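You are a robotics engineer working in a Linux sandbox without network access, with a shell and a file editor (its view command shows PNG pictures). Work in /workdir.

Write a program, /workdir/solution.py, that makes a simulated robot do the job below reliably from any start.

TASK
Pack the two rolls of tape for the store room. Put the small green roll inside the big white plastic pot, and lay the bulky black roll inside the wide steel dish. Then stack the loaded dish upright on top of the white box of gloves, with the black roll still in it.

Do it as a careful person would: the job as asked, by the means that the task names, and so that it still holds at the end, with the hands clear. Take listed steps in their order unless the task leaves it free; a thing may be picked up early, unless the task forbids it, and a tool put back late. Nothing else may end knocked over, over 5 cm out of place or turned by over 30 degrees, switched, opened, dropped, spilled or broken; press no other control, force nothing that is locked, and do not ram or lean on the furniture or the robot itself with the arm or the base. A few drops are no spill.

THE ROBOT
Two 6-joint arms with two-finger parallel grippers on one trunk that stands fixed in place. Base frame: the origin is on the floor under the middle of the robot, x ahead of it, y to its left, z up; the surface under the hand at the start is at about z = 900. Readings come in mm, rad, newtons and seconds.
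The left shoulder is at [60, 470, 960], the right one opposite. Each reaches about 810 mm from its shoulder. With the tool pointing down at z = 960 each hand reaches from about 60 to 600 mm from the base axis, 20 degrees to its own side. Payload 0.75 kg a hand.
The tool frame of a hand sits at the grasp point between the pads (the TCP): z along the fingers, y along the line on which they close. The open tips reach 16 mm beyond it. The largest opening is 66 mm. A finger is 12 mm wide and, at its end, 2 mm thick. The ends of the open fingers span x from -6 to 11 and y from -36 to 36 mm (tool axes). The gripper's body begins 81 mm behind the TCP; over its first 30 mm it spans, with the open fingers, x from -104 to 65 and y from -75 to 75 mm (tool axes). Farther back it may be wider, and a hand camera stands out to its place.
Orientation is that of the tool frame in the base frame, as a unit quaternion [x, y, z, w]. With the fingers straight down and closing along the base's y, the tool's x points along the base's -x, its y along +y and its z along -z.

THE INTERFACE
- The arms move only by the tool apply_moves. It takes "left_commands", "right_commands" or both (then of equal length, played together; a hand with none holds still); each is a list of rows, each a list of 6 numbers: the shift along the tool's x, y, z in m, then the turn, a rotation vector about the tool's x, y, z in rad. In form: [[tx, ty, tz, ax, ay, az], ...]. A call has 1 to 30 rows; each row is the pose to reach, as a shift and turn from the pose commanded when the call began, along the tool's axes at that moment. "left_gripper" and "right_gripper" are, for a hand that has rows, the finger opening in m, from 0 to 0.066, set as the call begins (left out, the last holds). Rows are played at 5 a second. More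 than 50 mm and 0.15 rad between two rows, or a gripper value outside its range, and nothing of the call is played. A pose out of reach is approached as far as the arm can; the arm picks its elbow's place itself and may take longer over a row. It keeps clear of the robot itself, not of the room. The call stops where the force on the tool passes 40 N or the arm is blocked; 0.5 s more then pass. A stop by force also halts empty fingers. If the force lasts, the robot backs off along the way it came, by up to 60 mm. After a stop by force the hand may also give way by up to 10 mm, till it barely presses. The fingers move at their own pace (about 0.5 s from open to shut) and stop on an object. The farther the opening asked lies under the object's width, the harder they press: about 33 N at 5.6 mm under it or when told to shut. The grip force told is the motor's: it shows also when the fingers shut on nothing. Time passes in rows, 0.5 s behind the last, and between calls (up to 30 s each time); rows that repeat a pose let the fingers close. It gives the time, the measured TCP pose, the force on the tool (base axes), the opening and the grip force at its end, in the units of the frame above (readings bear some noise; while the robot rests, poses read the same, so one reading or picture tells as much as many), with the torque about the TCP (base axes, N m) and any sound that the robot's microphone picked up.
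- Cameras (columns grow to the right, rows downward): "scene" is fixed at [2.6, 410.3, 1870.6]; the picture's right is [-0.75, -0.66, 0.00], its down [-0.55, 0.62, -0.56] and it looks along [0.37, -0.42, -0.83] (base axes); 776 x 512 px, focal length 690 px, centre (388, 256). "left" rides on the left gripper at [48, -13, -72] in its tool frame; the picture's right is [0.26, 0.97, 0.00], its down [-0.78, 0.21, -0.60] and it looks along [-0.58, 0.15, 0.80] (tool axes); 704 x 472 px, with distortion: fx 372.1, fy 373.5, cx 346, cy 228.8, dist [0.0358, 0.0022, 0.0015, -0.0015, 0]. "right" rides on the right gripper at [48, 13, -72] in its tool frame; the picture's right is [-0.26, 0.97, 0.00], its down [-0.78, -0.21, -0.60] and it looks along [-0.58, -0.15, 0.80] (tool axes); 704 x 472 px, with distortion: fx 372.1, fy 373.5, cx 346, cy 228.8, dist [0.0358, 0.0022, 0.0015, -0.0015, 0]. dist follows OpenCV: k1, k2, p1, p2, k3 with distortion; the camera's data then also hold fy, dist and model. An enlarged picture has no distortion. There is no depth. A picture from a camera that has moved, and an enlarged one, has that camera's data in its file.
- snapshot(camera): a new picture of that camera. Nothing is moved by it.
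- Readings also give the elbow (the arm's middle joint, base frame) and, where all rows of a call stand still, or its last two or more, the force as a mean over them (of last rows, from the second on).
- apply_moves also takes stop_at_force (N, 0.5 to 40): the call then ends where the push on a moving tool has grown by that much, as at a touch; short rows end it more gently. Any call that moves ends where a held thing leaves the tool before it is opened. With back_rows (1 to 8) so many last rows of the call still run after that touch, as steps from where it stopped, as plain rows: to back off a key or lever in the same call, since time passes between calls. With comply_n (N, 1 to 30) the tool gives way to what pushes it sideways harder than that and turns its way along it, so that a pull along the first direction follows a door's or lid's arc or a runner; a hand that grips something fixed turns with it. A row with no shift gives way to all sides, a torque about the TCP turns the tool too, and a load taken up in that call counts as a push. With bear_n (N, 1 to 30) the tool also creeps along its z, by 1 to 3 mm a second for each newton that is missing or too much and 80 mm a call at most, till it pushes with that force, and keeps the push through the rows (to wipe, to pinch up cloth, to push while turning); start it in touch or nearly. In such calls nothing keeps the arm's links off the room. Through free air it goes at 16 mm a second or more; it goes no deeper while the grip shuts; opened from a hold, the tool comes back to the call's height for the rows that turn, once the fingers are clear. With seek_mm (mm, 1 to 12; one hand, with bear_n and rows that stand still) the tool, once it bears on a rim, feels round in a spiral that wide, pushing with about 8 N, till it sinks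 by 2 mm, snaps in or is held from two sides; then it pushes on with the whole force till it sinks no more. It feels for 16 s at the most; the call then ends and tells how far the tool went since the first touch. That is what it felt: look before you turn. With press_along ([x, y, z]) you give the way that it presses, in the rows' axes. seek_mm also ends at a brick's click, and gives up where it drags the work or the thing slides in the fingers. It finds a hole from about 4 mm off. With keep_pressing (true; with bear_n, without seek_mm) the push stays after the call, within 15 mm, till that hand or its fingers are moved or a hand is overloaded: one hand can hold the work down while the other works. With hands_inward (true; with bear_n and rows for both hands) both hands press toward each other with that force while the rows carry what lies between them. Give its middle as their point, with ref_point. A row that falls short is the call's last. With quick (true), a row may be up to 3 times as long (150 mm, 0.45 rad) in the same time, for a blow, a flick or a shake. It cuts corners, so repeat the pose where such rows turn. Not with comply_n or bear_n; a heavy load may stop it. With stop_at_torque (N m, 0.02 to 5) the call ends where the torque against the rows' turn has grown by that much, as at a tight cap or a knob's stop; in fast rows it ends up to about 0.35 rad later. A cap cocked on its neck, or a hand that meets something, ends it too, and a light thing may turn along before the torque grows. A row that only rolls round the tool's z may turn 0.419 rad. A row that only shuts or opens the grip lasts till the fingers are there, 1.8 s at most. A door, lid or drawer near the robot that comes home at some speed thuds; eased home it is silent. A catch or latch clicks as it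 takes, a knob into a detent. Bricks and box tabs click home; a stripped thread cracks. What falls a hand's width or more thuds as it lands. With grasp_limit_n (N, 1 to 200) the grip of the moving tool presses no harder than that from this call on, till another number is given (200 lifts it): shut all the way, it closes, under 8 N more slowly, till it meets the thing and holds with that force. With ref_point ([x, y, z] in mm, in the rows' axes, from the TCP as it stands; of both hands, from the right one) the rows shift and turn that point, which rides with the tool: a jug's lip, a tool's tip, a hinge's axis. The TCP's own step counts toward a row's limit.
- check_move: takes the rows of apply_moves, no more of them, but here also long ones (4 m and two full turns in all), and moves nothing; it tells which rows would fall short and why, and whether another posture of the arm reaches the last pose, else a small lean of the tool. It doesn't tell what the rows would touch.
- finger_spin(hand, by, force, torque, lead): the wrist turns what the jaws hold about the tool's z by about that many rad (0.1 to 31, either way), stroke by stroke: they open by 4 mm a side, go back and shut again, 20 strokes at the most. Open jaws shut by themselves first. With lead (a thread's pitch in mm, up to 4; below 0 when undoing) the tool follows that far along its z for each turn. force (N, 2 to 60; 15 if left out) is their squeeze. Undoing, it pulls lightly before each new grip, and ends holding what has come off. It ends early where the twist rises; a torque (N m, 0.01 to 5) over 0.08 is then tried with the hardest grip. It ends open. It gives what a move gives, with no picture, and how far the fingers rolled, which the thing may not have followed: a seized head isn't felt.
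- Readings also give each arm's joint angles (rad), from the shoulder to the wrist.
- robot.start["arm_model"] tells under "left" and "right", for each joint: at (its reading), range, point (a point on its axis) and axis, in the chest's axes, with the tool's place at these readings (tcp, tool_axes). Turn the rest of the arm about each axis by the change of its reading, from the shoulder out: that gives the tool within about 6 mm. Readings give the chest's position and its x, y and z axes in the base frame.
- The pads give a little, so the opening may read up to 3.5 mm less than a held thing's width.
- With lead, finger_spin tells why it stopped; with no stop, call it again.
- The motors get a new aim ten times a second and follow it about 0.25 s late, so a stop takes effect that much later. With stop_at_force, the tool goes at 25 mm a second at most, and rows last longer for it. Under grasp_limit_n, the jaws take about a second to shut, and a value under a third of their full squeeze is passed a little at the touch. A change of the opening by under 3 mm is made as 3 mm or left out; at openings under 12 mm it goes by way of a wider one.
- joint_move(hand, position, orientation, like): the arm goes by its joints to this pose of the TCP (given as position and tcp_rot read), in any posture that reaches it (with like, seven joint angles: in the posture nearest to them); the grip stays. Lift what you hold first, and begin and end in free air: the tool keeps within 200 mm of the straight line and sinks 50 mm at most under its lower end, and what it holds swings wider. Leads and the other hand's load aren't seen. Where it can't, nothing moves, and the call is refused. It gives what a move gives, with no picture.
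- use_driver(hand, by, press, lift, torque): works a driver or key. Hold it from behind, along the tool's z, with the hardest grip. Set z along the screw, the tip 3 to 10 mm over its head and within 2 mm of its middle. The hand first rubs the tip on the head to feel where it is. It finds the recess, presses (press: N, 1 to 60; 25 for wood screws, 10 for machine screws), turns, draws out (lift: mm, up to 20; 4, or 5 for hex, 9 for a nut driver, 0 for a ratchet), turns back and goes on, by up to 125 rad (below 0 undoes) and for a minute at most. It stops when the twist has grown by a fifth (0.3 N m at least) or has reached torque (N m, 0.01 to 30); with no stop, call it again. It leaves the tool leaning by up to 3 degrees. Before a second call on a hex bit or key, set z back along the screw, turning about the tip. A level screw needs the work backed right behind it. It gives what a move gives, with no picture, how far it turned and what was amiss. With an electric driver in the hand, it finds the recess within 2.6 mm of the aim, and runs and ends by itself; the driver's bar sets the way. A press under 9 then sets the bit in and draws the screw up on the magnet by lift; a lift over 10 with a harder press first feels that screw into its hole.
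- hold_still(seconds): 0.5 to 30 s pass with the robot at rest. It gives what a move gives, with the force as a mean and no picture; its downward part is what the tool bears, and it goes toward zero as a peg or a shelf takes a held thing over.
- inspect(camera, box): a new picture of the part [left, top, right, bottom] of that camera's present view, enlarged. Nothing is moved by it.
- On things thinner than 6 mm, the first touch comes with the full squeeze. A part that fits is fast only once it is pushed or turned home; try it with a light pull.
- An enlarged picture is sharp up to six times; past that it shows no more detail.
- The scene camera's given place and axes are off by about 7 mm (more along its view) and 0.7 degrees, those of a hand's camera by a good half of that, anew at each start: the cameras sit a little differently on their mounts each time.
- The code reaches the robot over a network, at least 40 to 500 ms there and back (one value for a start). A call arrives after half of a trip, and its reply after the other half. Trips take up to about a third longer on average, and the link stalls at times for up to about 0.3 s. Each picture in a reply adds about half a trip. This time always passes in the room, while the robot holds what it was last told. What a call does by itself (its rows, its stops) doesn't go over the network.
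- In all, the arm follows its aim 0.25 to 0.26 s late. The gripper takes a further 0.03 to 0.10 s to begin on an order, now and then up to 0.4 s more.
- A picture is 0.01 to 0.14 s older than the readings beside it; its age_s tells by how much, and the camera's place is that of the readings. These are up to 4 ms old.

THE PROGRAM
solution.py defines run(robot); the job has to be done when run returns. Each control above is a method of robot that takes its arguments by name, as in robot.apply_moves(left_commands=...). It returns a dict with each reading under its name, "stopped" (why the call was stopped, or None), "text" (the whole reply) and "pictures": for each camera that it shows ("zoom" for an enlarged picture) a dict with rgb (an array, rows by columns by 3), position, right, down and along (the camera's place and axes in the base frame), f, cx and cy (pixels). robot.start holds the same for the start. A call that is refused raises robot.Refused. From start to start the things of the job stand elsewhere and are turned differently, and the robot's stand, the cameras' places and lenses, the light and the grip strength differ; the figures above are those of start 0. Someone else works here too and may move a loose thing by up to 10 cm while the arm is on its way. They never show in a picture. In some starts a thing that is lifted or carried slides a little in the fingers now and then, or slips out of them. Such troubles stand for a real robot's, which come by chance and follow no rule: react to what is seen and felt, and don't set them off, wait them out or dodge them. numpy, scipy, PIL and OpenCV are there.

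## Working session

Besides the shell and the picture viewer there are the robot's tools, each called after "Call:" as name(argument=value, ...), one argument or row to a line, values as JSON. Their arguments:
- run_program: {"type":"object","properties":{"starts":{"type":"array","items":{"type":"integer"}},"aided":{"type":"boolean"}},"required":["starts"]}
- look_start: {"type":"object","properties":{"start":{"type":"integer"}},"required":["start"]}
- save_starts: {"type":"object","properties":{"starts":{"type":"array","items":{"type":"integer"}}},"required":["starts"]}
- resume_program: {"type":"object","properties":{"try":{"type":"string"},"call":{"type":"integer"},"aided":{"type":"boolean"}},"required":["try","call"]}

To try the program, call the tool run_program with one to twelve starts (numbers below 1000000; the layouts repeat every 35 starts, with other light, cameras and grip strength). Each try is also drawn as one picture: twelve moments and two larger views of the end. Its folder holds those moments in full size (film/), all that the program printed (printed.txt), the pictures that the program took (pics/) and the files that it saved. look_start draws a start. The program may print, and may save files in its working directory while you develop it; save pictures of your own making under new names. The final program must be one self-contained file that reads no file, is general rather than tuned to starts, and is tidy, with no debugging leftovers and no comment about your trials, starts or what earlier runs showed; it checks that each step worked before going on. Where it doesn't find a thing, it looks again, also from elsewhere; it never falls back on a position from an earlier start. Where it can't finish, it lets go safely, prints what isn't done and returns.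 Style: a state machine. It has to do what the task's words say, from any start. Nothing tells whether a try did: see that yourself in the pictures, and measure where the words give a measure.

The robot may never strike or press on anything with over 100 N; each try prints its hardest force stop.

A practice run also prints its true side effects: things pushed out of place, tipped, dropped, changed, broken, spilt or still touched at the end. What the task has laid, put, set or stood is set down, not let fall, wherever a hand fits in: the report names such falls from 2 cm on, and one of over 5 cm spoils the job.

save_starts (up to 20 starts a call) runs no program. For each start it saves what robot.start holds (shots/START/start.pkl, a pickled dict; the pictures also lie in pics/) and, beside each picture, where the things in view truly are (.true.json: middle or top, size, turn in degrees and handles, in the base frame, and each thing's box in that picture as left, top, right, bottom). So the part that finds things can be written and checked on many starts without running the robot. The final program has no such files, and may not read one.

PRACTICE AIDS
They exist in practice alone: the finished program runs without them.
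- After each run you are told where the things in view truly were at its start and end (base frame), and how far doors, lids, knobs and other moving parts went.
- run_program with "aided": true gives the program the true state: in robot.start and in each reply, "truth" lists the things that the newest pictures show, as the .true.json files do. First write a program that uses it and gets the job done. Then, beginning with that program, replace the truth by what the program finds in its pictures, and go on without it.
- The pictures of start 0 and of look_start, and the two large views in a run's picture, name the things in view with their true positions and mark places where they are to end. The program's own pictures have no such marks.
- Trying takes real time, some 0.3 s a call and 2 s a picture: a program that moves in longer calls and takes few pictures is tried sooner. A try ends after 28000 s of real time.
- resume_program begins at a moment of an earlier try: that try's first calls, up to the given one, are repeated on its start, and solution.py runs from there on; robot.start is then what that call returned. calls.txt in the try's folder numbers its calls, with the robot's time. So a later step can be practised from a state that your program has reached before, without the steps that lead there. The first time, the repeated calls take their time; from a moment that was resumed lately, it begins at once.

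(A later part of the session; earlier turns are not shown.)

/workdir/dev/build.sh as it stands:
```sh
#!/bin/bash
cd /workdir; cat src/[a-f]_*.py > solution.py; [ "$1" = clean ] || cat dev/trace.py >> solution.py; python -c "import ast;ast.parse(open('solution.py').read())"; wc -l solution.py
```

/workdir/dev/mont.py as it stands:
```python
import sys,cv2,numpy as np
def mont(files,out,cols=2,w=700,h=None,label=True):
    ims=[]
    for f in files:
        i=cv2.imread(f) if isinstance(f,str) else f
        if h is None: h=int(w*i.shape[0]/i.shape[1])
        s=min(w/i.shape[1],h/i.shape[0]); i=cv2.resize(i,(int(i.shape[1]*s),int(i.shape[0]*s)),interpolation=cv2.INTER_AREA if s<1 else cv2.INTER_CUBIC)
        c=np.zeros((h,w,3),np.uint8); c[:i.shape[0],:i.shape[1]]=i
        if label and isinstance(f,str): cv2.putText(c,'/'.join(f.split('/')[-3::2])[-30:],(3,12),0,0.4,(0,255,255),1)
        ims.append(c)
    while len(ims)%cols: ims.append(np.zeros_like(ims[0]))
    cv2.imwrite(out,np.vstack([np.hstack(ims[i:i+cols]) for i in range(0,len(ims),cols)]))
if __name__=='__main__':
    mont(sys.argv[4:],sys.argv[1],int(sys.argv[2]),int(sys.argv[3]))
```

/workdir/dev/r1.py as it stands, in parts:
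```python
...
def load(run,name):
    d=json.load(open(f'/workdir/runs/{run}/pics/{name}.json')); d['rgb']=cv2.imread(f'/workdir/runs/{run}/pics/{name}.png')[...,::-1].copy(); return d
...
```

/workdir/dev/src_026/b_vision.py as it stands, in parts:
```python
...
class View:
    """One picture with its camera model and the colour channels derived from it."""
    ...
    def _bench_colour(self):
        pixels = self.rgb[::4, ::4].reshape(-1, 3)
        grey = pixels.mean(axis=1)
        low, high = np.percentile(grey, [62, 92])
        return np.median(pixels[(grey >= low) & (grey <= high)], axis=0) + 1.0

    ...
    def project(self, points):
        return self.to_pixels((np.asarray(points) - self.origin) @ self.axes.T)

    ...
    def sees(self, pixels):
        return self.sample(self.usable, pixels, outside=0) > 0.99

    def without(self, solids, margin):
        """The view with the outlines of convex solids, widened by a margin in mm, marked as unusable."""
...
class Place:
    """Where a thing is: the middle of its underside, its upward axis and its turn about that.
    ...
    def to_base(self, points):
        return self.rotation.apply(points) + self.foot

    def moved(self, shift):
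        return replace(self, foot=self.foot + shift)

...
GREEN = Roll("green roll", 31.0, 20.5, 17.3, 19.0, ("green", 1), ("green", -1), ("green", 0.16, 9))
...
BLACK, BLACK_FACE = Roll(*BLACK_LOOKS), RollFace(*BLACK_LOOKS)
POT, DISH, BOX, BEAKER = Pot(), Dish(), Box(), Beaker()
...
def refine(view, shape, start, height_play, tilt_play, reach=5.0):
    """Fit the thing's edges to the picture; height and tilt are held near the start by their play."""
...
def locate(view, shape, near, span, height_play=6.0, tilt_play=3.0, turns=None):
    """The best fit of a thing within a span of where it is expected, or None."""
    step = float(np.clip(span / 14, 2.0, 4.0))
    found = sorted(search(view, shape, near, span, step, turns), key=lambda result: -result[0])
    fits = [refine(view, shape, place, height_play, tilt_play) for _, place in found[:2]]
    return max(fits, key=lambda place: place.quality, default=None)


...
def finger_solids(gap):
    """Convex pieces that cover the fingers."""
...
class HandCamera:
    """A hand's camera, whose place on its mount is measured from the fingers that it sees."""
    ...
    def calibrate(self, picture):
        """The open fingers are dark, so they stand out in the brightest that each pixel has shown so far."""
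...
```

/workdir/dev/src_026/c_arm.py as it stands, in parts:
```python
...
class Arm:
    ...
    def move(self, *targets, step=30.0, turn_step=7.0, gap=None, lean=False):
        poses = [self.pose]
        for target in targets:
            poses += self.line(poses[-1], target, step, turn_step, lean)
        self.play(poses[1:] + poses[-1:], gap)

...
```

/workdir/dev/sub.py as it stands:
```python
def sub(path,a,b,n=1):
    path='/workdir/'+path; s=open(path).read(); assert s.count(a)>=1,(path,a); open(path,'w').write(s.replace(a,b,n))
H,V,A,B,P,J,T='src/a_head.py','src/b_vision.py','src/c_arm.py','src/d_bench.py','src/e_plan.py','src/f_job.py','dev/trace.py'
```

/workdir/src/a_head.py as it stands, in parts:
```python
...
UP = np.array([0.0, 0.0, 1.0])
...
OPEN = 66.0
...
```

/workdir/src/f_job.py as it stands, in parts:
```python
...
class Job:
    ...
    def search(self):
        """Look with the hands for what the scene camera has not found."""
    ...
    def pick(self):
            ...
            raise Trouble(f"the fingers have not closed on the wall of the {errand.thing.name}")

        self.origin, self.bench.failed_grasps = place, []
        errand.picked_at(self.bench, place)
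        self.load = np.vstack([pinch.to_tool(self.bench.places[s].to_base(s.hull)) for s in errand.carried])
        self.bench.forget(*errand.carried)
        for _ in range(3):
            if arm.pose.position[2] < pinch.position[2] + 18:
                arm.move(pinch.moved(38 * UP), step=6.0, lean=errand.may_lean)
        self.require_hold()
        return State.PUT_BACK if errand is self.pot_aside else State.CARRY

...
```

```bash
cd /workdir && cut -c1-200 runs/027_start5/trace.txt | grep -v "glass\|shift"
```

```text
[0] t0 SURVEY green roll left 
   scene black roll [ 354.6 -345.9  900. ] tilt0.0 q0.94 o0.94 s0.93  TRUE [349.0, -350.0] z900.0 t0
   scene dish [308.5 -50.3 900. ] tilt0.0 q0.87 o0.87 s1.00  TRUE [308.0, -55.0] z900.0 t0
   scene box of gloves [541.6 -22.3 900. ] tilt0.0 q0.78 o0.78 s1.00  TRUE [540.0, -30.0] z900.0 t0
   scene pot [303.1 149.3 900. ] tilt0.0 q0.84 o0.84 s1.00  TRUE [306.0, 145.0] z900.0 t0
   scene green roll [639.3 180.4 900. ] tilt0.0 q0.98 o0.98 s1.00  TRUE [639.0, 170.0] z900.0 t0
[7] t3 PREVIEW green roll left 
   [9] hand green roll [643.1 162.8 904.7] tilt3.1 q1.00 o1.00 s1.00 near [639.3 180.4 900. ]  TRUE [639.0, 170.0] z900.0 t0
[11] t18 PICK green roll left 
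   plan 88 Stance(azimuth=255, side=-1, pitch=-46)
   [13] hand green roll [641.1 173.1 900.2] tilt0.2 q0.99 o0.99 s1.00 near [641.3 172.7 899.6]  TRUE [639.0, 170.0] z900.0 t0
   plan 90 Stance(azimuth=255, side=-1, pitch=-46)
   [17] hand green roll [636.7 172.1 902.5] tilt0.9 q1.00 o1.00 s0.58 near [640.9 173.9 899.8]  TRUE [639.0, 170.0] z900.0 t0
   [23] last green roll [637.8 172.8 903. ] tilt0.1 q0.97 o0.97 s0.86 d [0.1 0.3 0.3]
   feel False 941:7.1/4 932:7.1/6 932:-2.8/2 925:3.8/5 xy [0.6 0.7]
   gap 15.4 grip 33 [629.3 150.2 927.2]
   STOP stopped in row 7 (left hand): the held thing left the tool; the commanded pose is now the measured one
While putting the green roll inside the pot: the left arm was stopped: stopped in row 7 (left hand): the held thing left the tool; the commanded pose is now the measured one.
[34] t50 RECOVER green roll left 
   gap 21.0 grip 0 [625.8 149.8 945.2]
[37] t56 SURVEY green roll left 
   scene green roll [640.3 173.2 900. ] tilt0.0 q0.97 o0.97 s1.00  TRUE [638.0, 171.0] z900.0 t0
[41] t62 PREVIEW green roll left 
   [43] hand green roll [643.2 175.5 901.9] tilt0.9 q0.99 o0.99 s1.00 near [640.3 173.2 900. ]  TRUE [638.0, 171.0] z900.0 t0
[45] t71 PICK green roll left 
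   plan 80 Stance(azimuth=255, side=-1, pitch=-46)
   [47] hand green roll [640.  174.2 899.9] tilt0.1 q0.99 o0.99 s1.00 near [640.4 174.3 900.2]  TRUE [638.0, 171.0] z900.0 t0
   plan 80 Stance(azimuth=255, side=-1, pitch=-46)
   [51] hand green roll [635.9 172.8 902.9] tilt0.9 q1.00 o1.00 s0.59 near [640.3 174.1 900.2]  TRUE [638.0, 171.0] z900.0 t0
   [56] last green roll [637.1 173.1 903.2] tilt0.1 q0.98 o0.98 s0.88 d [ 0.2 -0.1  0.1]
   feel False 941:10.8/6 932:0.3/6 932:-3.5/2 925:3.4/6 xy [0.8 0.1]
   gap 15.8 grip 33 [627.4 151.6 927. ]
   hold gap 15.1 [625.  149.3 948.2]  TRUE [634.0, 168.0] z920.0 t1  TRUE [306.0, 145.0] z900.0 t0
[68] t101 CARRY green roll left Stance(azimuth=255, side=-1, pitch=-46)
   glance [-21.7  12.5  30. ]
   INJECT drop at [ 627.9  149.2 1017. ]
   gap 24.0 grip 0 [ 627.4  148.7 1019.3]
   gap 0.0 grip 26 [ 628.   148.4 1022. ]
While putting the green roll inside the pot: injected drop.
[73] t108 RECOVER green roll left 
   gap 21.0 grip 0 [ 628.1  148.6 1024.1]
[76] t114 SURVEY green roll left 
   scene green roll [660.9 168.6 900. ] tilt0.0 q0.98 o0.98 s1.00  TRUE [658.0, 164.0] z900.0 t0
[79] t118 PREVIEW green roll left 
   [81] hand green roll [664.2 168.7 902.3] tilt1.1 q1.00 o1.00 s1.00 near [660.9 168.6 900. ]  TRUE [658.0, 164.0] z900.0 t0
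[83] t127 PICK green roll left 
   plan 99 Stance(azimuth=240, side=-1, pitch=-46)
   [85] hand green roll [660.2 167.5 899.9] tilt0.2 q0.99 o0.99 s1.00 near [660.7 167.5 900.1]  TRUE [658.0, 164.0] z900.0 t0
   plan 98 Stance(azimuth=240, side=-1, pitch=-46)
   [89] hand green roll [658.1 169.2 904.8] tilt0.5 q0.99 o0.99 s0.80 near [660.6 167.3 900.3]  TRUE [658.0, 164.0] z900.0 t0
   [92] last green roll [658.6 169.6 904.8] tilt0.1 q0.99 o0.99 s0.88 d [ 0.   0.2 -0.2]
   feel False 942:2.3/6 933:-0.6/6 933:-1.7/6 926:3.5/6 xy [0.6 0.8]
   gap 17.9 grip 33 [642.5 150.5 927. ]
   STOP stopped in row 8 (left hand): the held thing left the tool; the commanded pose is now the measured one
While putting the green roll inside the pot: the left arm was stopped: stopped in row 8 (left hand): the held thing left the tool; the commanded pose is now the measured one.
[103] t157 RECOVER green roll left 
   gap 21.0 grip 0 [642.4 148.9 956.8]
[106] t163 SURVEY green roll left 
   scene green roll [665.8 151.7 900. ] tilt0.0 q0.97 o0.97 s0.96  TRUE [663.0, 148.0] z900.0 t0
[110] t169 PREVIEW green roll left 
   [112] hand green roll [669.1 151.1 902.3] tilt0.5 q0.98 o0.98 s1.00 near [665.8 151.7 900. ]  TRUE [663.0, 148.0] z900.0 t0
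[114] t180 PICK green roll left 
   plan 79 Stance(azimuth=225, side=-1, pitch=-46)
   [116] hand green roll [667.2 151.7 901. ] tilt0.1 q0.98 o0.98 s1.00 near [667.5 151.9 901.1]  TRUE [663.0, 148.0] z900.0 t0
   plan 79 Stance(azimuth=225, side=-1, pitch=-46)
   [120] hand green roll [663.6 155.1 905.8] tilt1.0 q1.00 o1.00 s0.71 near [667.3 152.  900.9]  TRUE [663.0, 148.0] z900.0 t0
   [126] last green roll [665.1 155.1 905.9] tilt0.1 q1.00 o1.00 s0.88 d [0.5 0.5 0. ]
   feel False 943:12.1/-1 934:15.0/3 934:8.8/3 927:2.9/7 xy [1.1 0.9]
   gap 17.1 grip 33 [645.8 140.  928.7]
   hold gap 17.1 [637.1 142.5 946.3]  TRUE [651.0, 152.0] z916.0 t2  TRUE [306.0, 145.0] z900.0 t0
[137] t213 CARRY green roll left Stance(azimuth=225, side=-1, pitch=-46)
   glance [ 0. 25. 30.]
   hold gap 16.8 [ 300.5  160.7 1108.4]  TRUE [325.0, 172.0] z1059.0 t46  TRUE [306.0, 145.0] z900.0 t0
[142] t221 AIM green roll left 
   [143] confirm pot [305.4 147.5 905.6] tilt0.3 q0.53 o0.53 s0.32 aim [306.8 141.9 905.9] 28  TRUE [306.0, 145.0] z900.0 t0
   hold gap 16.8 [ 294.9  146.9 1100.6]  TRUE [320.0, 158.0] z1052.0 t44  TRUE [306.0, 145.0] z900.0 t0
[147] t226 SET_DOWN green roll left Stance(azimuth=180, side=-1, pitch=0)
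   feel False 1078:-1.8/6 1068:-3.2/5 1058:-3.9/6 1048:-1.9/5 1026:-3.6/3 1006:2.4/4 990:5.6/4 980:5.8/4 974:0.1/6 970:0.2/5 966:-0.6/6 xy [-0.7 -0.3]
   hold gap 16.7 [296.1 143.4 965.8]  TRUE [321.0, 154.0] z917.0 t44  TRUE [306.0, 145.0] z900.0 t0
   gap 22.7 grip 0 [296.  143.2 965.2]
[161] t247 CHECK green roll left 
[163] t249 SURVEY green roll left 
[165] t252 PREVIEW black roll right 
   [167] hand dish [304.9 -55.3 896.3] tilt0.8 q0.91 o0.91 s0.94 near [312.2 -57.8 900. ]  TRUE [308.0, -55.0] z900.0 t0
   [170] zoom dish [ 756.5 -268.   900. ] tilt0.0 q0.28 o0.37 s1.00
   [170] search dish none
[170] t260 PICK black roll right 
   plan 0 Stance(azimuth=255, side=-1, pitch=0)
   [172] hand black roll [ 342.1 -345.2  898.2] tilt1.8 q0.95 o0.95 s1.00 near [ 347.9 -351.7  900. ]  TRUE [349.0, -350.0] z900.0 t0
   plan 0 Stance(azimuth=150, side=1, pitch=0)
   [176] hand black roll [ 340.7 -329.8  904.7] tilt4.0 q0.05 o0.19 s0.81 near [ 348.2 -348.5  899.7]  TRUE [339.0, -260.0] z900.0 t0
While laying the black roll inside the dish: the black roll is no longer under the hand.
[176] t271 RECOVER black roll right 
   gap 66.0 grip 0 [ 307.3 -323.   993.7]
[179] t279 SURVEY black roll right 
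   scene black roll [ 336.5 -261.5  900. ] tilt0.0 q0.95 o0.95 s1.00  TRUE [339.0, -260.0] z900.0 t0
[183] t285 PREVIEW black roll right 
   [185] hand dish [305.3 -57.8 897.9] tilt1.6 q0.95 o0.95 s0.92 near [301.9 -56.1 895.8]  TRUE [308.0, -55.0] z900.0 t0
   [187] zoom dish [ 745.3 -266.   900. ] tilt0.0 q0.28 o0.35 s1.00
   [189] zoom dish [350.6 224.2 900. ] tilt0.0 q0.03 o0.07 s0.24
   [189] search dish none
[189] t293 PICK black roll right 
   plan 0 Stance(azimuth=180, side=1, pitch=0)
   [191] hand black roll [ 340.3 -254.9  900.6] tilt1.3 q0.93 o0.93 s1.00 near [ 342.3 -258.4  900. ]  TRUE [339.0, -260.0] z900.0 t0
   plan 0 Stance(azimuth=270, side=1, pitch=0)
   [195] hand black roll [ 338.  -259.5  899.7] tilt0.2 q0.47 o0.93 s0.75 near [ 337.6 -259.1  899.7]  TRUE [339.0, -260.0] z900.0 t0
While laying the black roll inside the dish: the black roll is no longer under the hand.
[195] t304 RECOVER black roll right 
   gap 66.0 grip 0 [ 332.4 -307.5  996.5]
[198] t312 SURVEY black roll right 
[202] t323 PREVIEW black roll right 
   [204] hand dish [308.3 -57.9 897.3] tilt1.4 q0.97 o0.97 s0.96 near [307.7 -52.9 900.2]  TRUE [308.0, -55.0] z900.0 t0
   [207] zoom dish [ 750.3 -262.2  900. ] tilt0.0 q0.33 o0.38 s1.00
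   [207] search dish none
[207] t330 PICK black roll right 
   plan 0 Stance(azimuth=270, side=-1, pitch=0)
   [209] hand black roll [ 332.2 -256.5  898. ] tilt1.6 q0.94 o0.94 s1.00 near [ 338.2 -261.2  900. ]  TRUE [339.0, -260.0] z900.0 t0
   plan 0 Stance(azimuth=270, side=-1, pitch=0)
   [213] hand black roll [ 338.2 -259.3  899.9] tilt0.4 q1.00 o1.00 s0.48 near [ 337.8 -258.3  899.3]  TRUE [339.0, -260.0] z900.0 t0
   [216] last black roll [ 337.9 -259.8  899.7] tilt0.0 q0.96 o0.96 s0.42 d [-0.1  0.   0.1]
   feel False 967:0.7/6 958:0.2/6 939:-0.8/6 932:-1.0/7 xy [0.1 0.5]
   gap 18.1 grip 33 [ 341.3 -307.1  930.3]
   hold gap 18.1 [ 340.2 -308.   955.3]  TRUE [338.0, -262.0] z922.0 t2  TRUE [308.0, -55.0] z900.0 t0
[223] t351 CARRY black roll right Stance(azimuth=270, side=-1, pitch=0)
   glance [-90.9  52.5   0. ]
   STOP stopped in row 5 (right hand): the held thing left the tool; the commanded pose is now the measured one
While laying the black roll inside the dish: the right arm was stopped: stopped in row 5 (right hand): the held thing left the tool; the commanded pose is now the measured one.
[226] t354 RECOVER black roll right 
   gap 28.1 grip 0 [ 336.3 -292.5 1012.6]
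[229] t360 SURVEY black roll right 
   scene black roll [ 334.3 -264.6  900. ] tilt0.0 q0.94 o0.94 s1.00  TRUE [335.0, -263.0] z900.0 t0
[233] t365 PREVIEW black roll right 
   [235] hand dish [305.3 -57.6 897.6] tilt1.4 q0.96 o0.96 s0.95 near [303.6 -55.8 896.5]  TRUE [308.0, -55.0] z900.0 t0
   [238] zoom dish [ 747.3 -265.2  900. ] tilt0.0 q0.36 o0.45 s1.00
   [238] search dish none
[238] t372 PICK black roll right 
   plan 0 Stance(azimuth=180, side=1, pitch=0)
   [240] hand black roll [ 336.1 -258.7  900.4] tilt1.2 q0.94 o0.94 s1.00 near [ 338.1 -261.9  900. ]  TRUE [335.0, -263.0] z900.0 t0
   plan 0 Stance(azimuth=270, side=1, pitch=0)
   [244] hand black roll [ 334.3 -262.3  899.3] tilt0.3 q0.50 o0.95 s0.76 near [ 333.9 -262.4  899.6]  TRUE [335.0, -263.0] z900.0 t0
While laying the black roll inside the dish: the black roll is no longer under the hand.
[244] t382 RECOVER black roll right 
   gap 66.0 grip 0 [ 326.1 -310.5  996.3]
[247] t390 SURVEY black roll right 
[251] t401 PREVIEW black roll right 
   [253] hand dish [308.4 -57.8 897.3] tilt1.6 q0.91 o0.91 s0.96 near [307.4 -53.  899.5]  TRUE [308.0, -55.0] z900.0 t0
[254] t408 PICK black roll right 
   plan 0 Stance(azimuth=270, side=-1, pitch=0)
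   [256] hand black roll [ 327.6 -260.4  898. ] tilt1.8 q0.97 o0.97 s1.00 near [ 333.3 -264.7  900. ]  TRUE [335.0, -263.0] z900.0 t0
   plan 0 Stance(azimuth=270, side=-1, pitch=0)
   [260] hand black roll [ 334.5 -262.7  900. ] tilt0.3 q0.99 o0.99 s0.46 near [ 333.9 -262.2  899.5]  TRUE [335.0, -263.0] z900.0 t0
   [266] last black roll [ 334.  -263.3  899.9] tilt0.0 q0.99 o0.99 s0.42 d [-0.1 -0.2  0.1]
   feel False 967:4.7/5 958:2.5/6 939:-1.1/4 932:1.8/7 xy [0.7 0.9]
   gap 18.9 grip 32 [ 337.4 -310.6  931.3]
   hold gap 18.8 [ 334.5 -312.1  954.5]  TRUE [332.0, -265.0] z919.0 t2  TRUE [308.0, -55.0] z900.0 t0
[274] t433 CARRY black roll right Stance(azimuth=270, side=-1, pitch=0)
   glance [-90.9  52.5   0. ]
   hold gap 18.3 [ 244.   -44.8 1015.5]  TRUE [219.0, -4.0] z984.0 t3  TRUE [308.0, -55.0] z900.0 t0
[278] t438 AIM black roll right 
   [279] confirm dish [307.3 -57.5 898.1] tilt0.2 q0.87 o0.87 s0.29 aim [302.7 -55.9 896.4] 28  TRUE [308.0, -55.0] z900.0 t0
   hold gap 18.3 [ 325.8  -94.4 1012.5]  TRUE [299.0, -55.0] z981.0 t2  TRUE [308.0, -55.0] z900.0 t0
[285] t445 SET_DOWN black roll right Stance(azimuth=300, side=-1, pitch=0)
   feel True 992:0.5/3 982:0.8/2 973:1.1/1 967:3.2/2 961:6.7/1 956:0.4/3 952:-0.3/3 949:-1.9/2 946:0.7/4 943:1.8/13 943:1.7/13 xy [1.1 0.3]
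   hold gap 18.3 [330.6 -95.2 945.1]  TRUE [304.0, -55.0] z913.0 t2  TRUE [308.0, -55.0] z900.0 t0
   gap 28.3 grip 0 [330.5 -95.2 945.1]
[299] t463 CHECK black roll right 
   [302] hand black roll [301.9 -57.4 911. ] tilt0.9 q1.00 o1.00 s1.00 near [302.7 -55.9 910.4]  TRUE [304.0, -55.0] z914.0 t0
   [302] confirm dish [306.  -57.1 897.1] tilt0.9 q0.91 o0.91 s0.50 aim [301.9 -57.6 897. ] 8  TRUE [308.0, -55.0] z900.0 t0
[302] t466 FINISH black roll right 
Not done: stacking the loaded dish on the box of gloves.
  left: min elbow 59 maxF 25 F*sin p90 10.5 max 13.9
  right: min elbow 66 maxF 22 F*sin p90 10.5 max 12.7
```

```bash
cd /workdir && grep -A60 "PICK black" runs/027_start12/trace.txt | cut -c1-230 | grep -v "glass\|shift"
```

```text
[119] t176 PICK black roll right 
   plan 5 Stance(azimuth=180, side=1, pitch=-12)
   [121] hand black roll [ 399.4 -257.5  902.9] tilt1.8 q0.94 o0.94 s0.96 near [ 403.  -264.9  900. ]  TRUE [402.0, -264.0] z900.0 t0
   [123] hand black roll [ 396.9 -264.3  901.5] tilt0.6 q0.93 o0.93 s0.93 near [ 397.8 -264.4  901. ]  TRUE [402.0, -264.0] z900.0 t0
   [125] hand black roll [ 403.1 -262.6  902.2] tilt1.6 q0.93 o0.93 s1.00 near [ 398.7 -263.3  902. ]  TRUE [402.0, -264.0] z900.0 t0
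   plan 3 Stance(azimuth=180, side=1, pitch=-12)
   [129] hand black roll [ 401.1 -263.   903.8] tilt0.3 q0.97 o0.97 s0.66 near [ 397.4 -264.3  902.1]  TRUE [402.0, -264.0] z900.0 t0
   [135] last black roll [ 401.7 -262.8  904. ] tilt0.1 q1.00 o1.00 s0.72 d [ 0.5 -0.3  0.1]
   feel False 973:5.6/7 964:1.7/7 945:0.7/7 938:-0.1/6 xy [ 0.9 -0.3]
   gap 18.5 grip 22 [ 354.6 -259.6  937.1]
   hold gap 18.3 [ 350.2 -261.1  956.9]  TRUE [397.0, -264.0] z915.0 t2  TRUE [405.0, -67.0] z900.0 t0
[142] t209 CARRY black roll right Stance(azimuth=180, side=1, pitch=-12)
   glance [ 25.  -43.3   0. ]
   INJECT drop at [ 351.8 -260.5 1016.2]
   gap 27.3 grip 0 [ 352.1 -260.2 1019.1]
   gap 0.0 grip 16 [ 352.3 -260.1 1020.8]
While laying the black roll inside the dish: injected drop.
[147] t215 RECOVER black roll right 
   gap 27.9 grip 0 [ 352.7 -259.9 1021.8]
[150] t221 SURVEY black roll right 
   scene black roll [ 408.9 -259.1  900. ] tilt0.0 q0.96 o0.96 s1.00  TRUE [408.0, -258.0] z900.0 t0
[154] t226 PREVIEW black roll right 
   [156] hand dish [394.3 -74.6 898.7] tilt2.2 q0.96 o0.96 s0.89 near [405.6 -68.4 903.4]  TRUE [405.0, -67.0] z900.0 t0
   [158] hand dish [400.8 -67.  903.3] tilt1.0 q0.94 o0.94 s0.87 near [399.1 -68.5 901.7]  TRUE [405.0, -67.0] z900.0 t0
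   [160] hand dish [402.  -71.7 902.5] tilt1.4 q0.94 o0.94 s0.95 near [401.1 -70.4 902.5]  TRUE [405.0, -67.0] z900.0 t0
[161] t238 PICK black roll right 
   plan 5 Stance(azimuth=180, side=1, pitch=-12)
   [163] hand black roll [ 410.6 -250.9  904.2] tilt2.7 q0.92 o0.92 s1.00 near [ 408.8 -259.3  900. ]  TRUE [408.0, -258.0] z900.0 t0
   [165] hand black roll [ 402.8 -258.4  902. ] tilt0.5 q0.92 o0.92 s0.93 near [ 403.7 -258.8  901.9]  TRUE [408.0, -258.0] z900.0 t0
   [167] hand black roll [ 408.8 -258.4  901.9] tilt1.5 q0.92 o0.92 s1.00 near [ 404.7 -258.   902.3]  TRUE [408.0, -258.0] z900.0 t0
   plan 3 Stance(azimuth=255, side=-1, pitch=-12)
   [171] hand black roll [ 401.1 -260.9  898.5] tilt1.8 q0.98 o0.98 s0.38 near [ 403.2 -259.3  902.1]  TRUE [408.0, -258.0] z900.0 t0
   [175] last black roll [ 401.7 -260.8  899.1] tilt1.9 q0.96 o0.96 s0.33 d [0.5 0.2 0.7]
   feel False 969:1.4/9 960:-1.3/8 941:-0.0/6 934:1.1/7 xy [1.4 0.8]
   gap 19.3 grip 22 [ 391.8 -308.5  932. ]
   hold gap 19.1 [ 393.6 -307.2  959.9]  TRUE [409.0, -261.0] z907.0 t1  TRUE [405.0, -67.0] z900.0 t0
[186] t277 CARRY black roll right Stance(azimuth=255, side=-1, pitch=-12)
   glance [-25.   43.3   0. ]
   hold gap 18.9 [ 386.3  -73.7 1027.5]  TRUE [393.0, -21.0] z969.0 t9  TRUE [405.0, -67.0] z900.0 t0
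[190] t282 AIM black roll right 
   [191] confirm dish [397.6 -75.  903.5] tilt0.2 q0.81 o0.81 s0.19 aim [405.4 -68.6 904.1] 28  TRUE [405.0, -67.0] z900.0 t0
   hold gap 18.5 [ 410.  -110.2 1002.7]  TRUE [417.0, -59.0] z942.0 t6  TRUE [405.0, -67.0] z900.0 t0
[194] t286 SET_DOWN black roll right Stance(azimuth=270, side=-1, pitch=-12)
   feel True 1002:1.1/2 992:3.3/2 983:5.2/3 977:8.9/-1 971:7.5/5 966:6.9/17 xy [-0.3  0.1]
   hold gap 18.7 [ 408.5 -116.2  972.8]  TRUE [415.0, -64.0] z913.0 t14  TRUE [406.0, -68.0] z900.0 t0
   [202] confirm black roll [414.2 -72.8 912.5] tilt2.3 q0.39 o0.39 s0.22 aim [404.5 -68.7 918.1] 16  TRUE [415.0, -63.0] z913.0 t14
While laying the black roll inside the dish: the black roll has not come to rest at the height expected.
[203] t297 RECOVER black roll right 
[204] t299 PUT_BACK black roll right 
   hold gap 18.1 [ 421.9 -215.1  982. ]  TRUE [394.0, -253.0] z919.0 t10  TRUE [406.0, -68.0] z900.0 t0
   feel True 963:0.3/4 959:-2.7/8 955:1.2/10 951:5.0/14 951:4.9/16 xy [ 0.1 -0.1]
   gap 27.9 grip 0 [ 422.1 -218.4  953.5]
[214] t318 SURVEY black roll right 
   scene black roll [ 398.2 -257.6  900. ] tilt0.0 q0.96 o0.96 s1.00  TRUE [397.0, -256.0] z900.0 t0
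[218] t326 PREVIEW black roll right 
   [220] hand dish [398.  -75.6 901.5] tilt1.5 q0.90 o0.92 s0.82 near [405.4 -68.6 904.1]  TRUE [406.0, -68.0] z900.0 t0
   [222] hand dish [403.7 -70.8 902.7] tilt0.7 q0.90 o0.90 s0.84 near [400.9 -71.2 903.7]  TRUE [406.0, -68.0] z900.0 t0
   [224] hand dish [396.7 -71.8 901.9] tilt2.1 q0.93 o0.93 s0.77 near [401.3 -71.2 902.6]  TRUE [406.0, -68.0] z900.0 t0
[225] t338 PICK black roll right 
   plan 5 Stance(azimuth=180, side=1, pitch=-12)
   [227] hand black roll [ 397.3 -249.3  903.7] tilt2.5 q0.93 o0.93 s0.96 near [ 395.8 -257.1  900. ]  TRUE [397.0, -256.0] z900.0 t0
   [229] hand black roll [ 391.3 -257.6  901.4] tilt0.8 q0.95 o0.95 s0.96 near [ 393.4 -257.4  901.7]  TRUE [397.0, -256.0] z900.0 t0
   [231] hand black roll [ 397.  -254.9  902.1] tilt1.4 q0.92 o0.92 s1.00 near [ 392.9 -255.2  902.1]  TRUE [397.0, -256.0] z900.0 t0
   plan 3 Stance(azimuth=180, side=1, pitch=-12)
   [235] hand black roll [ 396.7 -255.5  904. ] tilt0.3 q0.99 o0.99 s0.65 near [ 392.4 -257.3  901.7]  TRUE [397.0, -256.0] z900.0 t0
   [241] last black roll [ 396.7 -255.4  903.9] tilt0.0 q0.98 o0.98 s0.71 d [-0.  -0.4 -0.1]
   feel False 973:6.2/7 964:2.2/7 945:0.4/9 938:0.7/8 xy [0.5 0.2]
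   gap 17.6 grip 22 [ 349.7 -252.   937.9]
   hold gap 17.4 [ 348.5 -252.5  975. ]  TRUE [396.0, -258.0] z928.0 t2  TRUE [406.0, -68.0] z900.0 t0
[249] t371 CARRY black roll right Stance(azimuth=180, side=1, pitch=-12)
   glance [ 25.  -43.3   0. ]
   hold gap 17.4 [ 381.7 -121.2 1029.5]  TRUE [430.0, -112.0] z980.0 t4  TRUE [406.0, -68.0] z900.0 t0
[253] t374 AIM black roll right 
   [254] confirm dish [401.7 -68.8 903.5] tilt0.3 q0.28 o0.50 s0.15 aim [403.  -68.1 904.2] 28  TRUE [406.0, -68.0] z900.0 t0
   hold gap 17.2 [ 356.5  -76.6 1016. ]  TRUE [405.0, -66.0] z968.0 t1  TRUE [406.0, -68.0] z900.0 t0
[261] t381 SET_DOWN black roll right Stance(azimuth=195, side=1, pitch=-12)
   feel True 1002:0.5/4 992:-1.2/4 983:1.4/4 977:3.0/1 971:4.2/4 966:2.9/0 962:1.2/6 959:2.7/9 959:2.4/16 xy [0.1 1. ]
   hold gap 17.2 [356.1 -76.3 961.4]  TRUE [403.0, -67.0] z914.0 t1  TRUE [406.0, -68.0] z900.0 t0
   gap 28.3 grip 0 [355.9 -76.9 958. ]
[273] t396 CHECK black roll right 
   [276] hand black roll [397.1 -72.3 914.9] tilt0.8 q1.00 o1.00 s1.00 near [403.  -68.1 918.2]  TRUE [404.0, -67.0] z914.0 t0
   [276] confirm dish [399.6 -73.  900.7] tilt1.0 q0.86 o0.86 s0.34 aim [397.1 -72.5 900.9] 8  TRUE [406.0, -68.0] z900.0 t0
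   [278] hand black roll [399.  -69.9 916.1] tilt0.4 q1.00 o1.00 s1.00 near [398.  -69.7 916.1]  TRUE [404.0, -67.0] z914.0 t0
   [278] confirm dish [401.4 -70.2 901.7] tilt0.3 q0.82 o0.82 s0.39 aim [399.  -69.8 902.1] 8  TRUE [406.0, -68.0] z900.0 t0
   [280] hand black roll [394.6 -72.6 913. ] tilt1.3 q0.97 o0.97 s0.96 near [398.8 -71.3 915.5]  TRUE [404.0, -67.0] z914.0 t0
   [280] confirm dish [396.9 -73.7 898.9] tilt1.5 q0.90 o0.90 s0.38 aim [394.4 -72.8 899. ] 8  TRUE [406.0, -68.0] z900.0 t0
[280] t406 FINISH black roll right 
Not done: stacking the loaded dish on the box of gloves.
  left: min elbow 58 maxF 27 F*sin p90 13.1 max 13.9
  right: min elbow 63 maxF 28 F*sin p90 13.9 max 16.0
```

```bash
cd /workdir && cat dev/pic.py; ls runs/027_start5/pics | sed -n 1,200p | tr '\n' ' '; cat dev/q7.py; sed -n 190,197p runs/027_start5/calls.txt | cut -c1-150
```

```text
# pic.py run n1 n2 ... : montage of pictures by trace call number
import sys,glob,os; sys.path.insert(0,'/workdir/dev')
from mont import mont
import cv2,numpy as np
fs=[]
for a in sys.argv[1:]:
    if '_start' in a and ':' not in a: run=a; continue
    fs.append(f'/workdir/runs/{run}/pics/{a}.png')
mont(fs,'/workdir/view/a.png',2 if len(fs)<=6 else 3,704 if len(fs)<=6 else 520)
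000_left.json 000_left.png 000_right.json 000_right.png 000_scene.json 000_scene.png 002_scene.json 002_scene.png 003_zoom.json 003_zoom.png 004_zoom.json 004_zoom.png 005_zoom.json 005_zoom.png 006_zoom.json 006_zoom.png 008_zoom.json 008_zoom.png 011_left.json 011_left.png 012_scene.json 012_scene.png 013_scene.json 013_scene.png 015_left.json 015_left.png 016_scene.json 016_scene.png 020_left.json 020_left.png 027_left.json 027_left.png 048_scene.json 048_scene.png 049_zoom.json 049_zoom.png 052_left.json 052_left.png 053_scene.json 053_scene.png 054_scene.json 054_scene.png 056_left.json 056_left.png 057_scene.json 057_scene.png 061_left.json 061_left.png 066_left.json 066_left.png 081_scene.json 081_scene.png 082_scene.json 082_scene.png 083_left.json 083_left.png 093_scene.json 093_scene.png 094_zoom.json 094_zoom.png 097_left.json 097_left.png 098_scene.json 098_scene.png 099_scene.json 099_scene.png 101_left.json 101_left.png 102_scene.json 102_scene.png 106_left.json 106_left.png 109_left.json 109_left.png 129_scene.json 129_scene.png 130_zoom.json 130_zoom.png 133_left.json 133_left.png 134_scene.json 134_scene.png 135_scene.json 135_scene.png 137_left.json 137_left.png 138_scene.json 138_scene.png 141_left.json 141_left.png 148_left.json 148_left.png 160_scene.json 160_scene.png 161_scene.json 161_scene.png 162_left.json 162_left.png 165_scene.json 165_scene.png 166_left.json 166_left.png 168_scene.json 168_scene.png 183_scene.json 183_scene.png 187_left.json 187_left.png 189_scene.json 189_scene.png 191_right.json 191_right.png 192_scene.json 192_scene.png 193_zoom.json 193_zoom.png 194_zoom.json 194_zoom.png 196_right.json 196_right.png 197_scene.json 197_scene.png 200_right.json 200_right.png 207_scene.json 207_scene.png 208_zoom.json 208_zoom.png 210_right.json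 210_right.png 211_scene.json 211_scene.png 212_zoom.json 212_zoom.png 213_zoom.json 213_zoom.png 214_zoom.json 214_zoom.png 216_right.json 216_right.png 217_scene.json 217_scene.png 220_right.json 220_right.png 228_scene.json 228_scene.png 230_right.json 230_right.png 231_scene.json 231_scene.png 232_zoom.json 232_zoom.png 233_zoom.json 233_zoom.png 235_right.json 235_right.png 236_scene.json 236_scene.png 239_right.json 239_right.png 242_right.json 242_right.png 249_scene.json 249_scene.png 250_scene.json 250_scene.png 251_right.json 251_right.png 258_scene.json 258_scene.png 259_zoom.json 259_zoom.png 261_right.json 261_right.png 262_scene.json 262_scene.png 263_zoom.json 263_zoom.png 264_zoom.json 264_zoom.png 266_right.json 266_right.png 267_scene.json 267_scene.png 270_right.json 270_right.png 278_scene.json 278_scene.png 280_right.json 280_right.png 281_scene.json 281_scene.png 283_right.json 283_right.png 284_scene.json 284_scene.png 287_right.json 287_right.png 293_right.json 293_right.png import re,glob,sys
thing=sys.argv[1]; rows=[]
for f in sorted(glob.glob('runs/0[12]*/trace.txt')):
    if int(f[5:8])<int(sys.argv[2]): continue
    L=open(f).read().splitlines()
    for i,l in enumerate(L):
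        m=re.search(r'CARRY %s (\w+) Stance\(azimuth=(\d+), side=(-?1), pitch=(-?\d+)'%thing,l)
        if m and i>3 and 'gap' in L[i-2]:
            g=re.search(r'gap ([\d.]+) grip (\d+)',L[i-2]); 
            if not g: continue
            ts=[];res='?'
            for k in L[i+1:i+30]:
                h=re.search(r'hold gap ([\d.]+).*?TRUE .*? t(\d+)',k)
                if h: ts.append('%s/t%s'%h.groups())
                if 'While' in k: res=k[-50:];break
                if 'CHECK' in k: res='ok';break
            rows.append((abs(int(m[4])),f[5:-10],m[1][0],m[2],m[3],m[4],g[1],g[2],'touch' if 'feel True' in L[i-3] else '-',' '.join(ts),res))
for r in sorted(rows):
    if r[0]>=int(sys.argv[3]): print(*r[1:])
import collections; print(collections.Counter(r[0] for r in rows))
190 297.8 s apply_moves
191 297.9 s snapshot
192 298.1 s snapshot
193 302.3 s apply_moves
194 304.5 s apply_moves
195 304.5 s snapshot
196 308.4 s hold_still
197 310.1 s apply_moves
```

```bash
cd /workdir && python dev/pic.py 027_start5 220_right 239_right 270_right 027_left 109_left 148_left; python dev/q7.py "green roll" 16 30
```

```text
018_start60 l 225 -1 -36 15.7 33 - 13.7/t23 13.7/t23 13.7/t24 ok
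025_start3010 l 240 -1 -36 14.9 33 - 13.7/t20 13.7/t22 13.4/t25 ok
025_start3015 l 240 -1 -36 16.1 30 - 14.8/t30 14.8/t29 14.6/t29 ok
025_start3035 l 210 -1 -36 15.3 29 - 14.4/t28 14.4/t26 14.1/t25 ok
027_start0 l 240 -1 -36 15.6 34 -  ting the green roll inside the pot: injected drop.
027_start25 l 225 1 36 17.0 33 -  ting the green roll inside the pot: injected drop.
027_start25 l 90 1 -36 16.3 33 - 13.3/t17 13.3/t18 13.3/t19 ok
016_start5 l 255 -1 -46 15.4 33 - 14.4/t41 14.4/t40 14.3/t41 ok
020_start1304 l 240 -1 -46 16.9 31 - 14.5/t28 14.5/t29 14.4/t37 ok
020_start1405 l 255 -1 -46 15.6 26 - 15.4/t43 15.4/t43 15.4/t44 ok
027_start5 l 225 -1 -46 17.1 33 - 16.8/t46 16.8/t44 16.7/t44 ok
027_start5 l 255 -1 -46 15.8 33 -  ting the green roll inside the pot: injected drop.
Counter({24: 20, 0: 19, 12: 14, 36: 7, 46: 5})
```

View /workdir/view/a.png

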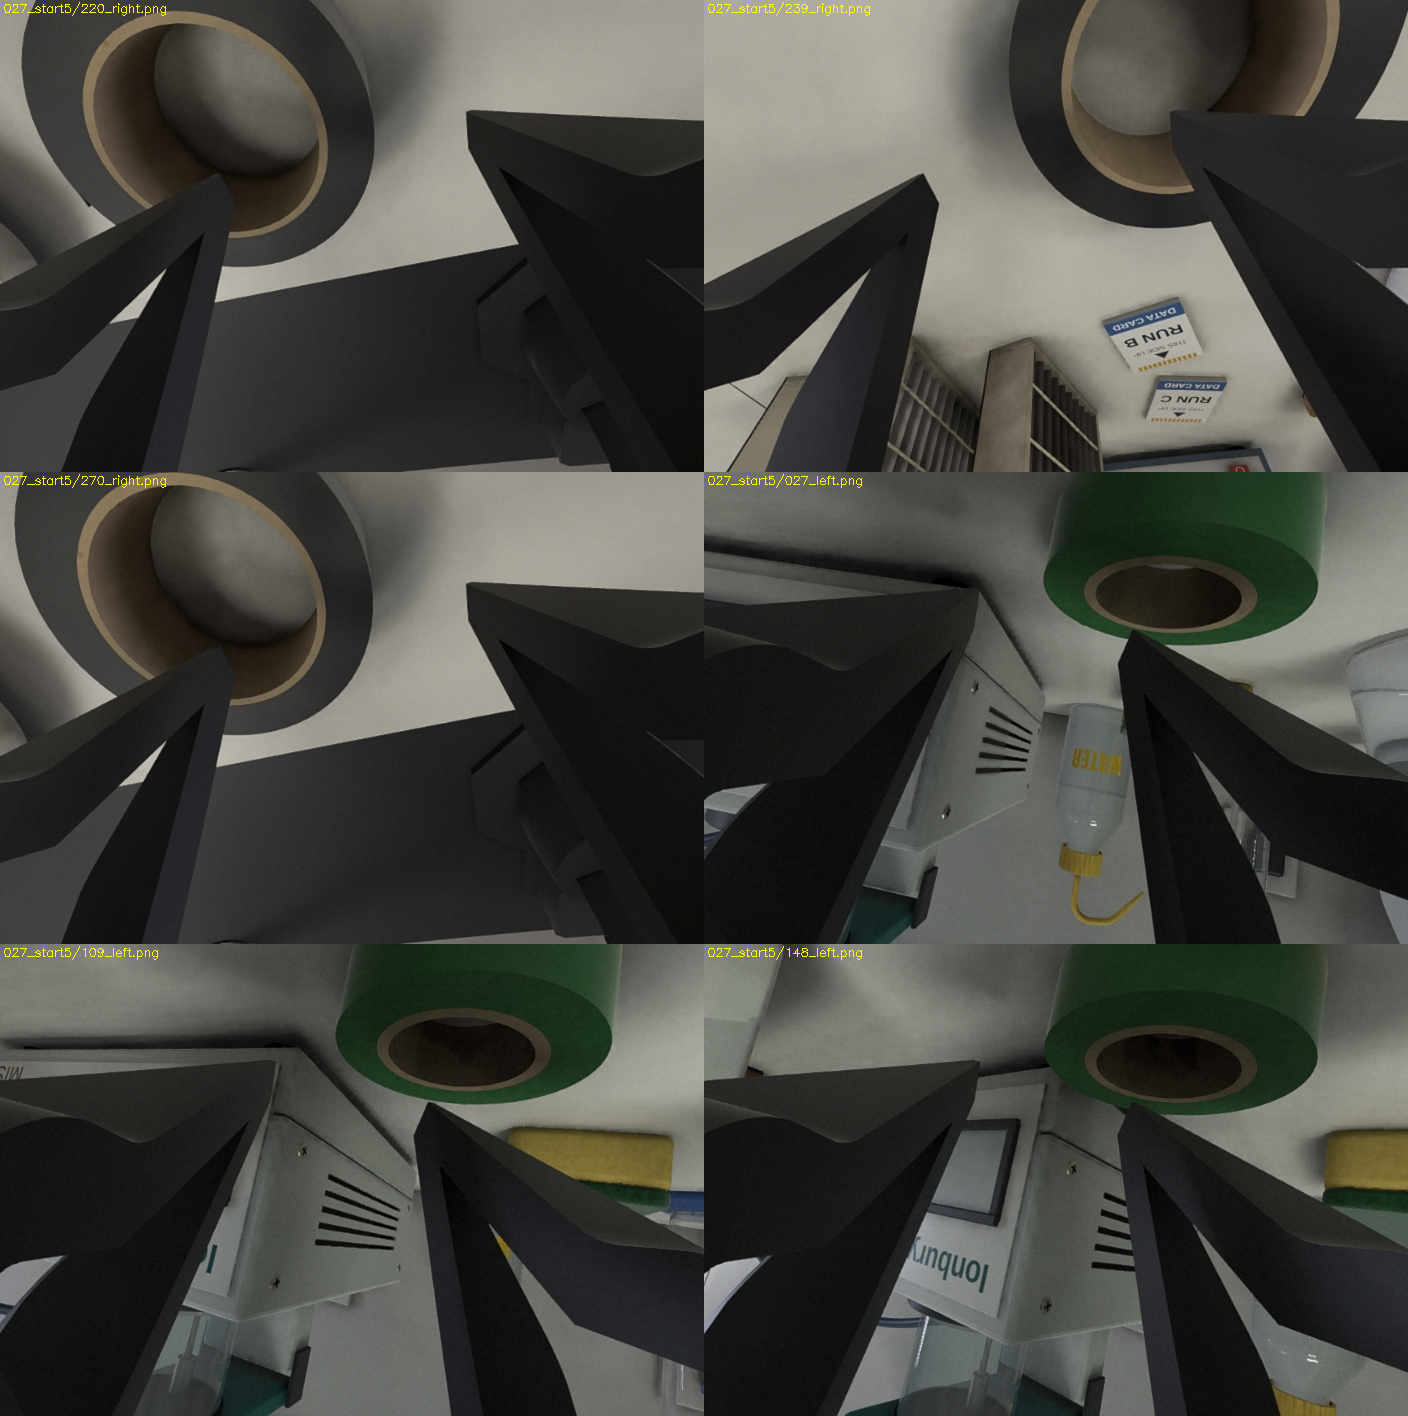

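```bash
cd /workdir && cat > dev/w1.py <<'EOF'
import glob,numpy as np,cv2
rows=[]
for f in sorted(glob.glob('runs/02[057]_*/pics/*_[lrs]*.png')):
    if 'scene' in f and not f.endswith('000_scene.png'): continue
    rgb=cv2.imread(f)[:,:,::-1].astype(np.float32); p=rgb[::4,::4].reshape(-1,3); g=p.mean(1)
    lo,hi=np.percentile(g,[62,92])
    a=np.median(p[(g>=lo)&(g<=hi)],0).mean(); b=np.median(p[(g>=max(lo,.6*hi))&(g<=hi)],0).mean()
    rows.append((b/a,a,b,f))
r=np.array([x[0] for x in rows]); print(len(r),np.percentile(r,[50,75,90,95,99,100]))
for x in sorted(rows)[::-1][:40]: print('%.2f %.0f %.0f %s'%x)
print([('%.2f'%x[0]) for x in rows if 'scene' in x[3]])
EOF
python dev/w1.py
```

```text
844 [1.         1.05629915 1.34767443 1.69239227 2.09335065 3.61388874]
3.61 60 217 runs/025_start3015/pics/102_right.png
2.40 69 167 runs/027_start2/pics/177_right.png
2.37 76 180 runs/027_start12/pics/166_right.png
2.31 63 145 runs/020_start1304/pics/107_right.png
2.16 73 157 runs/020_start1203/pics/172_right.png
2.15 57 122 runs/020_start1506/pics/263_right.png
2.14 50 106 runs/025_start3025/pics/110_right.png
2.12 62 132 runs/027_start7/pics/175_right.png
2.12 68 145 runs/025_start3029/pics/102_right.png
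2.06 70 144 runs/025_start3029/pics/145_right.png
2.04 70 143 runs/025_start3020/pics/183_right.png
2.04 66 134 runs/025_start3029/pics/135_right.png
2.03 67 137 runs/025_start3035/pics/283_right.png
2.01 59 118 runs/027_start12/pics/278_right.png
2.00 69 139 runs/025_start3035/pics/335_right.png
1.97 68 134 runs/020_start1304/pics/104_right.png
1.95 59 115 runs/025_start3010/pics/079_right.png
1.94 79 152 runs/025_start3035/pics/268_right.png
1.91 82 157 runs/025_start3035/pics/195_right.png
1.90 78 147 runs/025_start3035/pics/122_right.png
1.89 72 136 runs/020_start1102/pics/099_right.png
1.89 55 103 runs/027_start2/pics/123_right.png
1.88 68 129 runs/025_start3020/pics/169_right.png
1.88 76 143 runs/025_start3035/pics/210_right.png
1.85 65 120 runs/020_start2011/pics/162_right.png
1.85 55 102 runs/020_start1910/pics/162_left.png
1.85 87 160 runs/025_start3015/pics/099_right.png
1.83 66 122 runs/020_start1203/pics/158_right.png
1.80 70 126 runs/025_start3020/pics/051_left.png
1.77 63 111 runs/020_start1405/pics/097_right.png
1.77 71 125 runs/025_start3025/pics/040_left.png
1.76 58 102 runs/020_start2011/pics/149_right.png
1.76 83 145 runs/027_start5/pics/166_left.png
1.75 49 85 runs/020_start1001/pics/109_right.png
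1.73 72 124 runs/020_start1910/pics/109_right.png
1.73 62 108 runs/020_start1506/pics/276_right.png
1.73 84 145 runs/020_start1809/pics/105_right.png
1.73 80 138 runs/025_start3020/pics/109_right.png
1.72 67 115 runs/027_start2/pics/146_right.png
1.71 83 142 runs/025_start3032/pics/192_right.png
['1.00', '1.00', '1.00', '1.00', '1.02', '1.00', '1.00', '1.00', '1.00', '1.00', '1.00', '1.00', '1.00', '1.00', '1.00', '1.00', '1.00', '1.00', '1.00', '1.00', '1.00', '1.00', '1.00', '1.00', '1.00', '1.00']
```

```bash
cd /workdir && cat runs/027_start5/pics/220_right.json | head -c 900; echo; cat > dev/w2.py <<'EOF'
import glob,json,re,sys,numpy as np,cv2
src=''.join(open(f).read() for f in sorted(glob.glob('/workdir/src/[a-f]_*.py')))
exec(src)
SH={s.name:s for s in (GREEN,BLACK,POT,DISH,BOX)}
res=[]
for run in sorted(glob.glob('runs/02[057]_*')):
    cands=set()
    for l in open(run+'/trace.txt'):
        m=re.search(r'(?:hand|scene) (green roll|black roll|pot|dish|box of gloves) .*TRUE \[(\S+), (\S+)\] z(\S+)',l)
        if m: cands.add((m[1],round(float(m[2])/12)*12,round(float(m[3])/12)*12,float(m[4])))
    for f in sorted(glob.glob(run+'/pics/*_[lr]*.png')):
        rgb=cv2.imread(f)[:,:,::-1]; p=rgb[::4,::4].reshape(-1,3).astype(np.float32); g=p.mean(1)
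        lo,hi=np.percentile(g,[62,92])
        a=np.median(p[(g>=lo)&(g<=hi)],0)+1; b=np.median(p[(g>=max(lo,.6*hi))&(g<=hi)],0)+1
        if b.mean()/a.mean()<1.15: continue
        pic=json.load(open(f[:-3]+'json')); pic['rgb']=rgb
        side=1 if 'left' in f else -1
        cam=HandCamera(side); cam.calibrate(pic)
        if cam.quality<0.45: continue
        va,vb=View(pic,a),View(pic,b)
        R=Rot.from_matrix(va.axes.T@cam.axes); pos=va.origin-R.apply(cam.nominal)
        fingers=[pos+R.apply(s) for s in finger_solids(OPEN)]
        fingers=[s+va.origin-(pos+R.apply(cam.origin)) for s in fingers]
        va,vb=va.without(fingers,3),vb.without(fingers,3)
        best={}
        for n,x,y,z in cands:
            sh=SH[n]; near=Place(np.array([x,y,z],float),UP,-90.)
            if (near.foot-va.origin)@va.axes[2]<30 or np.linalg.norm(near.foot-va.origin)>380 or va.sees(va.project(near.to_base(sh.hull))).mean()<0.3: continue
            if sh is BLACK and z>905: sh=BLACK_FACE
            r=[]
            for v in (va,vb):
                fit=locate(v,sh,near,30,12.,5.,[-90.,90.] if sh is BOX else None)
                fit=fit and refine(v,sh,fit,12.,5.,reach=8.)
                r.append((fit.quality,fit.outline) if fit and fit.seen>.3 else (0,0))
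            if max(r[0][1],r[1][1])>0.7 and max(r[0][0],r[1][0])>best.get(n,(0,))[0]: best[n]=(max(r[0][0],r[1][0]),r)
        for n,(_,r) in best.items(): res.append((n,r[0][0],r[1][0],b.mean()/a.mean(),f))
for n in SH:
    x=np.array([(r[1],r[2]) for r in res if r[0]==n])
    if len(x): print(n,len(x),'mean old/new',x.mean(0).round(3),'min',x.min(0).round(2))
for r in sorted(res,key=lambda r:r[2]-r[1]):
    if abs(r[2]-r[1])>0.08: print('%s old %.2f new %.2f ratio %.2f %s'%r)
EOF
time python dev/w2.py
```

```text
{"position": [382.0, -322.1, 1067.0], "right": [-0.2512, -0.9679, -0.0128], "down": [-0.7709, 0.192, 0.6074], "along": [-0.5854, 0.1624, -0.7944], "f": 372.1, "cx": 346.0, "cy": 228.8, "fy": 373.5, "dist": [0.0358, 0.0022, 0.0015, -0.0015, 0], "model": "radial", "age_s": 0.106}
black roll 6 mean old/new [0.576 0.954] min [0.18 0.92]
pot 1 mean old/new [1. 1.] min [1. 1.]
dish 1 mean old/new [0.763 0.734] min [0.76 0.73]
black roll old 0.77 new 1.00 ratio 1.19 runs/025_start3020/pics/157_right.png
black roll old 0.53 new 0.94 ratio 1.53 runs/027_start5/pics/270_right.png
black roll old 0.50 new 0.93 ratio 1.56 runs/027_start5/pics/220_right.png
black roll old 0.54 new 0.99 ratio 1.46 runs/025_start3025/pics/142_right.png
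black roll old 0.18 new 0.92 ratio 1.71 runs/027_start2/pics/146_right.png
real	0m12.455s
user	0m12.097s
sys	0m0.408s
```

```bash
cd /workdir && python - <<'EOF'
import sys; sys.path.insert(0,'/workdir/dev')
from sub import *
sub(J,'''arm.move(pinch.moved(38 * UP), step=6.0, lean=errand.may_lean)''','''arm.move(pinch.moved(38 * UP), step=6.0)''')
sub(V,'''(grey >= low) & (grey <= high)''','''(grey >= max(low, 0.6 * high)) & (grey <= high)''')
EOF
dev/build.sh; grep -n "apply_moves" runs/027_start5/calls.txt | head -3; ls runs/027_start5; python - <<'EOF'
used=[0,1,2,3,4,5,7,8,9,10,12,13,16,18,23,25,32,34,41,46,*range(48,67),68,1001,1102,1203,1304,1405,1506,1607,1708,1809,1910,2011,2112,3010,3015,3020,3025,3029,3032,3033,3035]
import collections
c=collections.Counter(u%35 for u in used); print(sorted((c[k],k) for k in range(35)))
EOF
```

```text
1965 solution.py
1:1 3.2 s apply_moves
8:8 17.7 s apply_moves
12:12 20.8 s apply_moves
calls.txt
film
film.png
pics
printed.txt
solution.py
trace.txt
[(1, 2), (1, 3), (1, 4), (1, 6), (1, 7), (1, 8), (1, 11), (1, 14), (1, 26), (1, 27), (1, 29), (1, 30), (1, 31), (1, 33), (1, 34), (2, 0), (2, 1), (2, 9), (2, 10), (2, 12), (2, 15), (2, 17), (2, 18), (2, 19), (2, 20), (2, 21), (2, 22), (2, 24), (2, 28), (2, 32), (3, 5), (3, 13), (3, 16), (3, 23), (3, 25)]
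```

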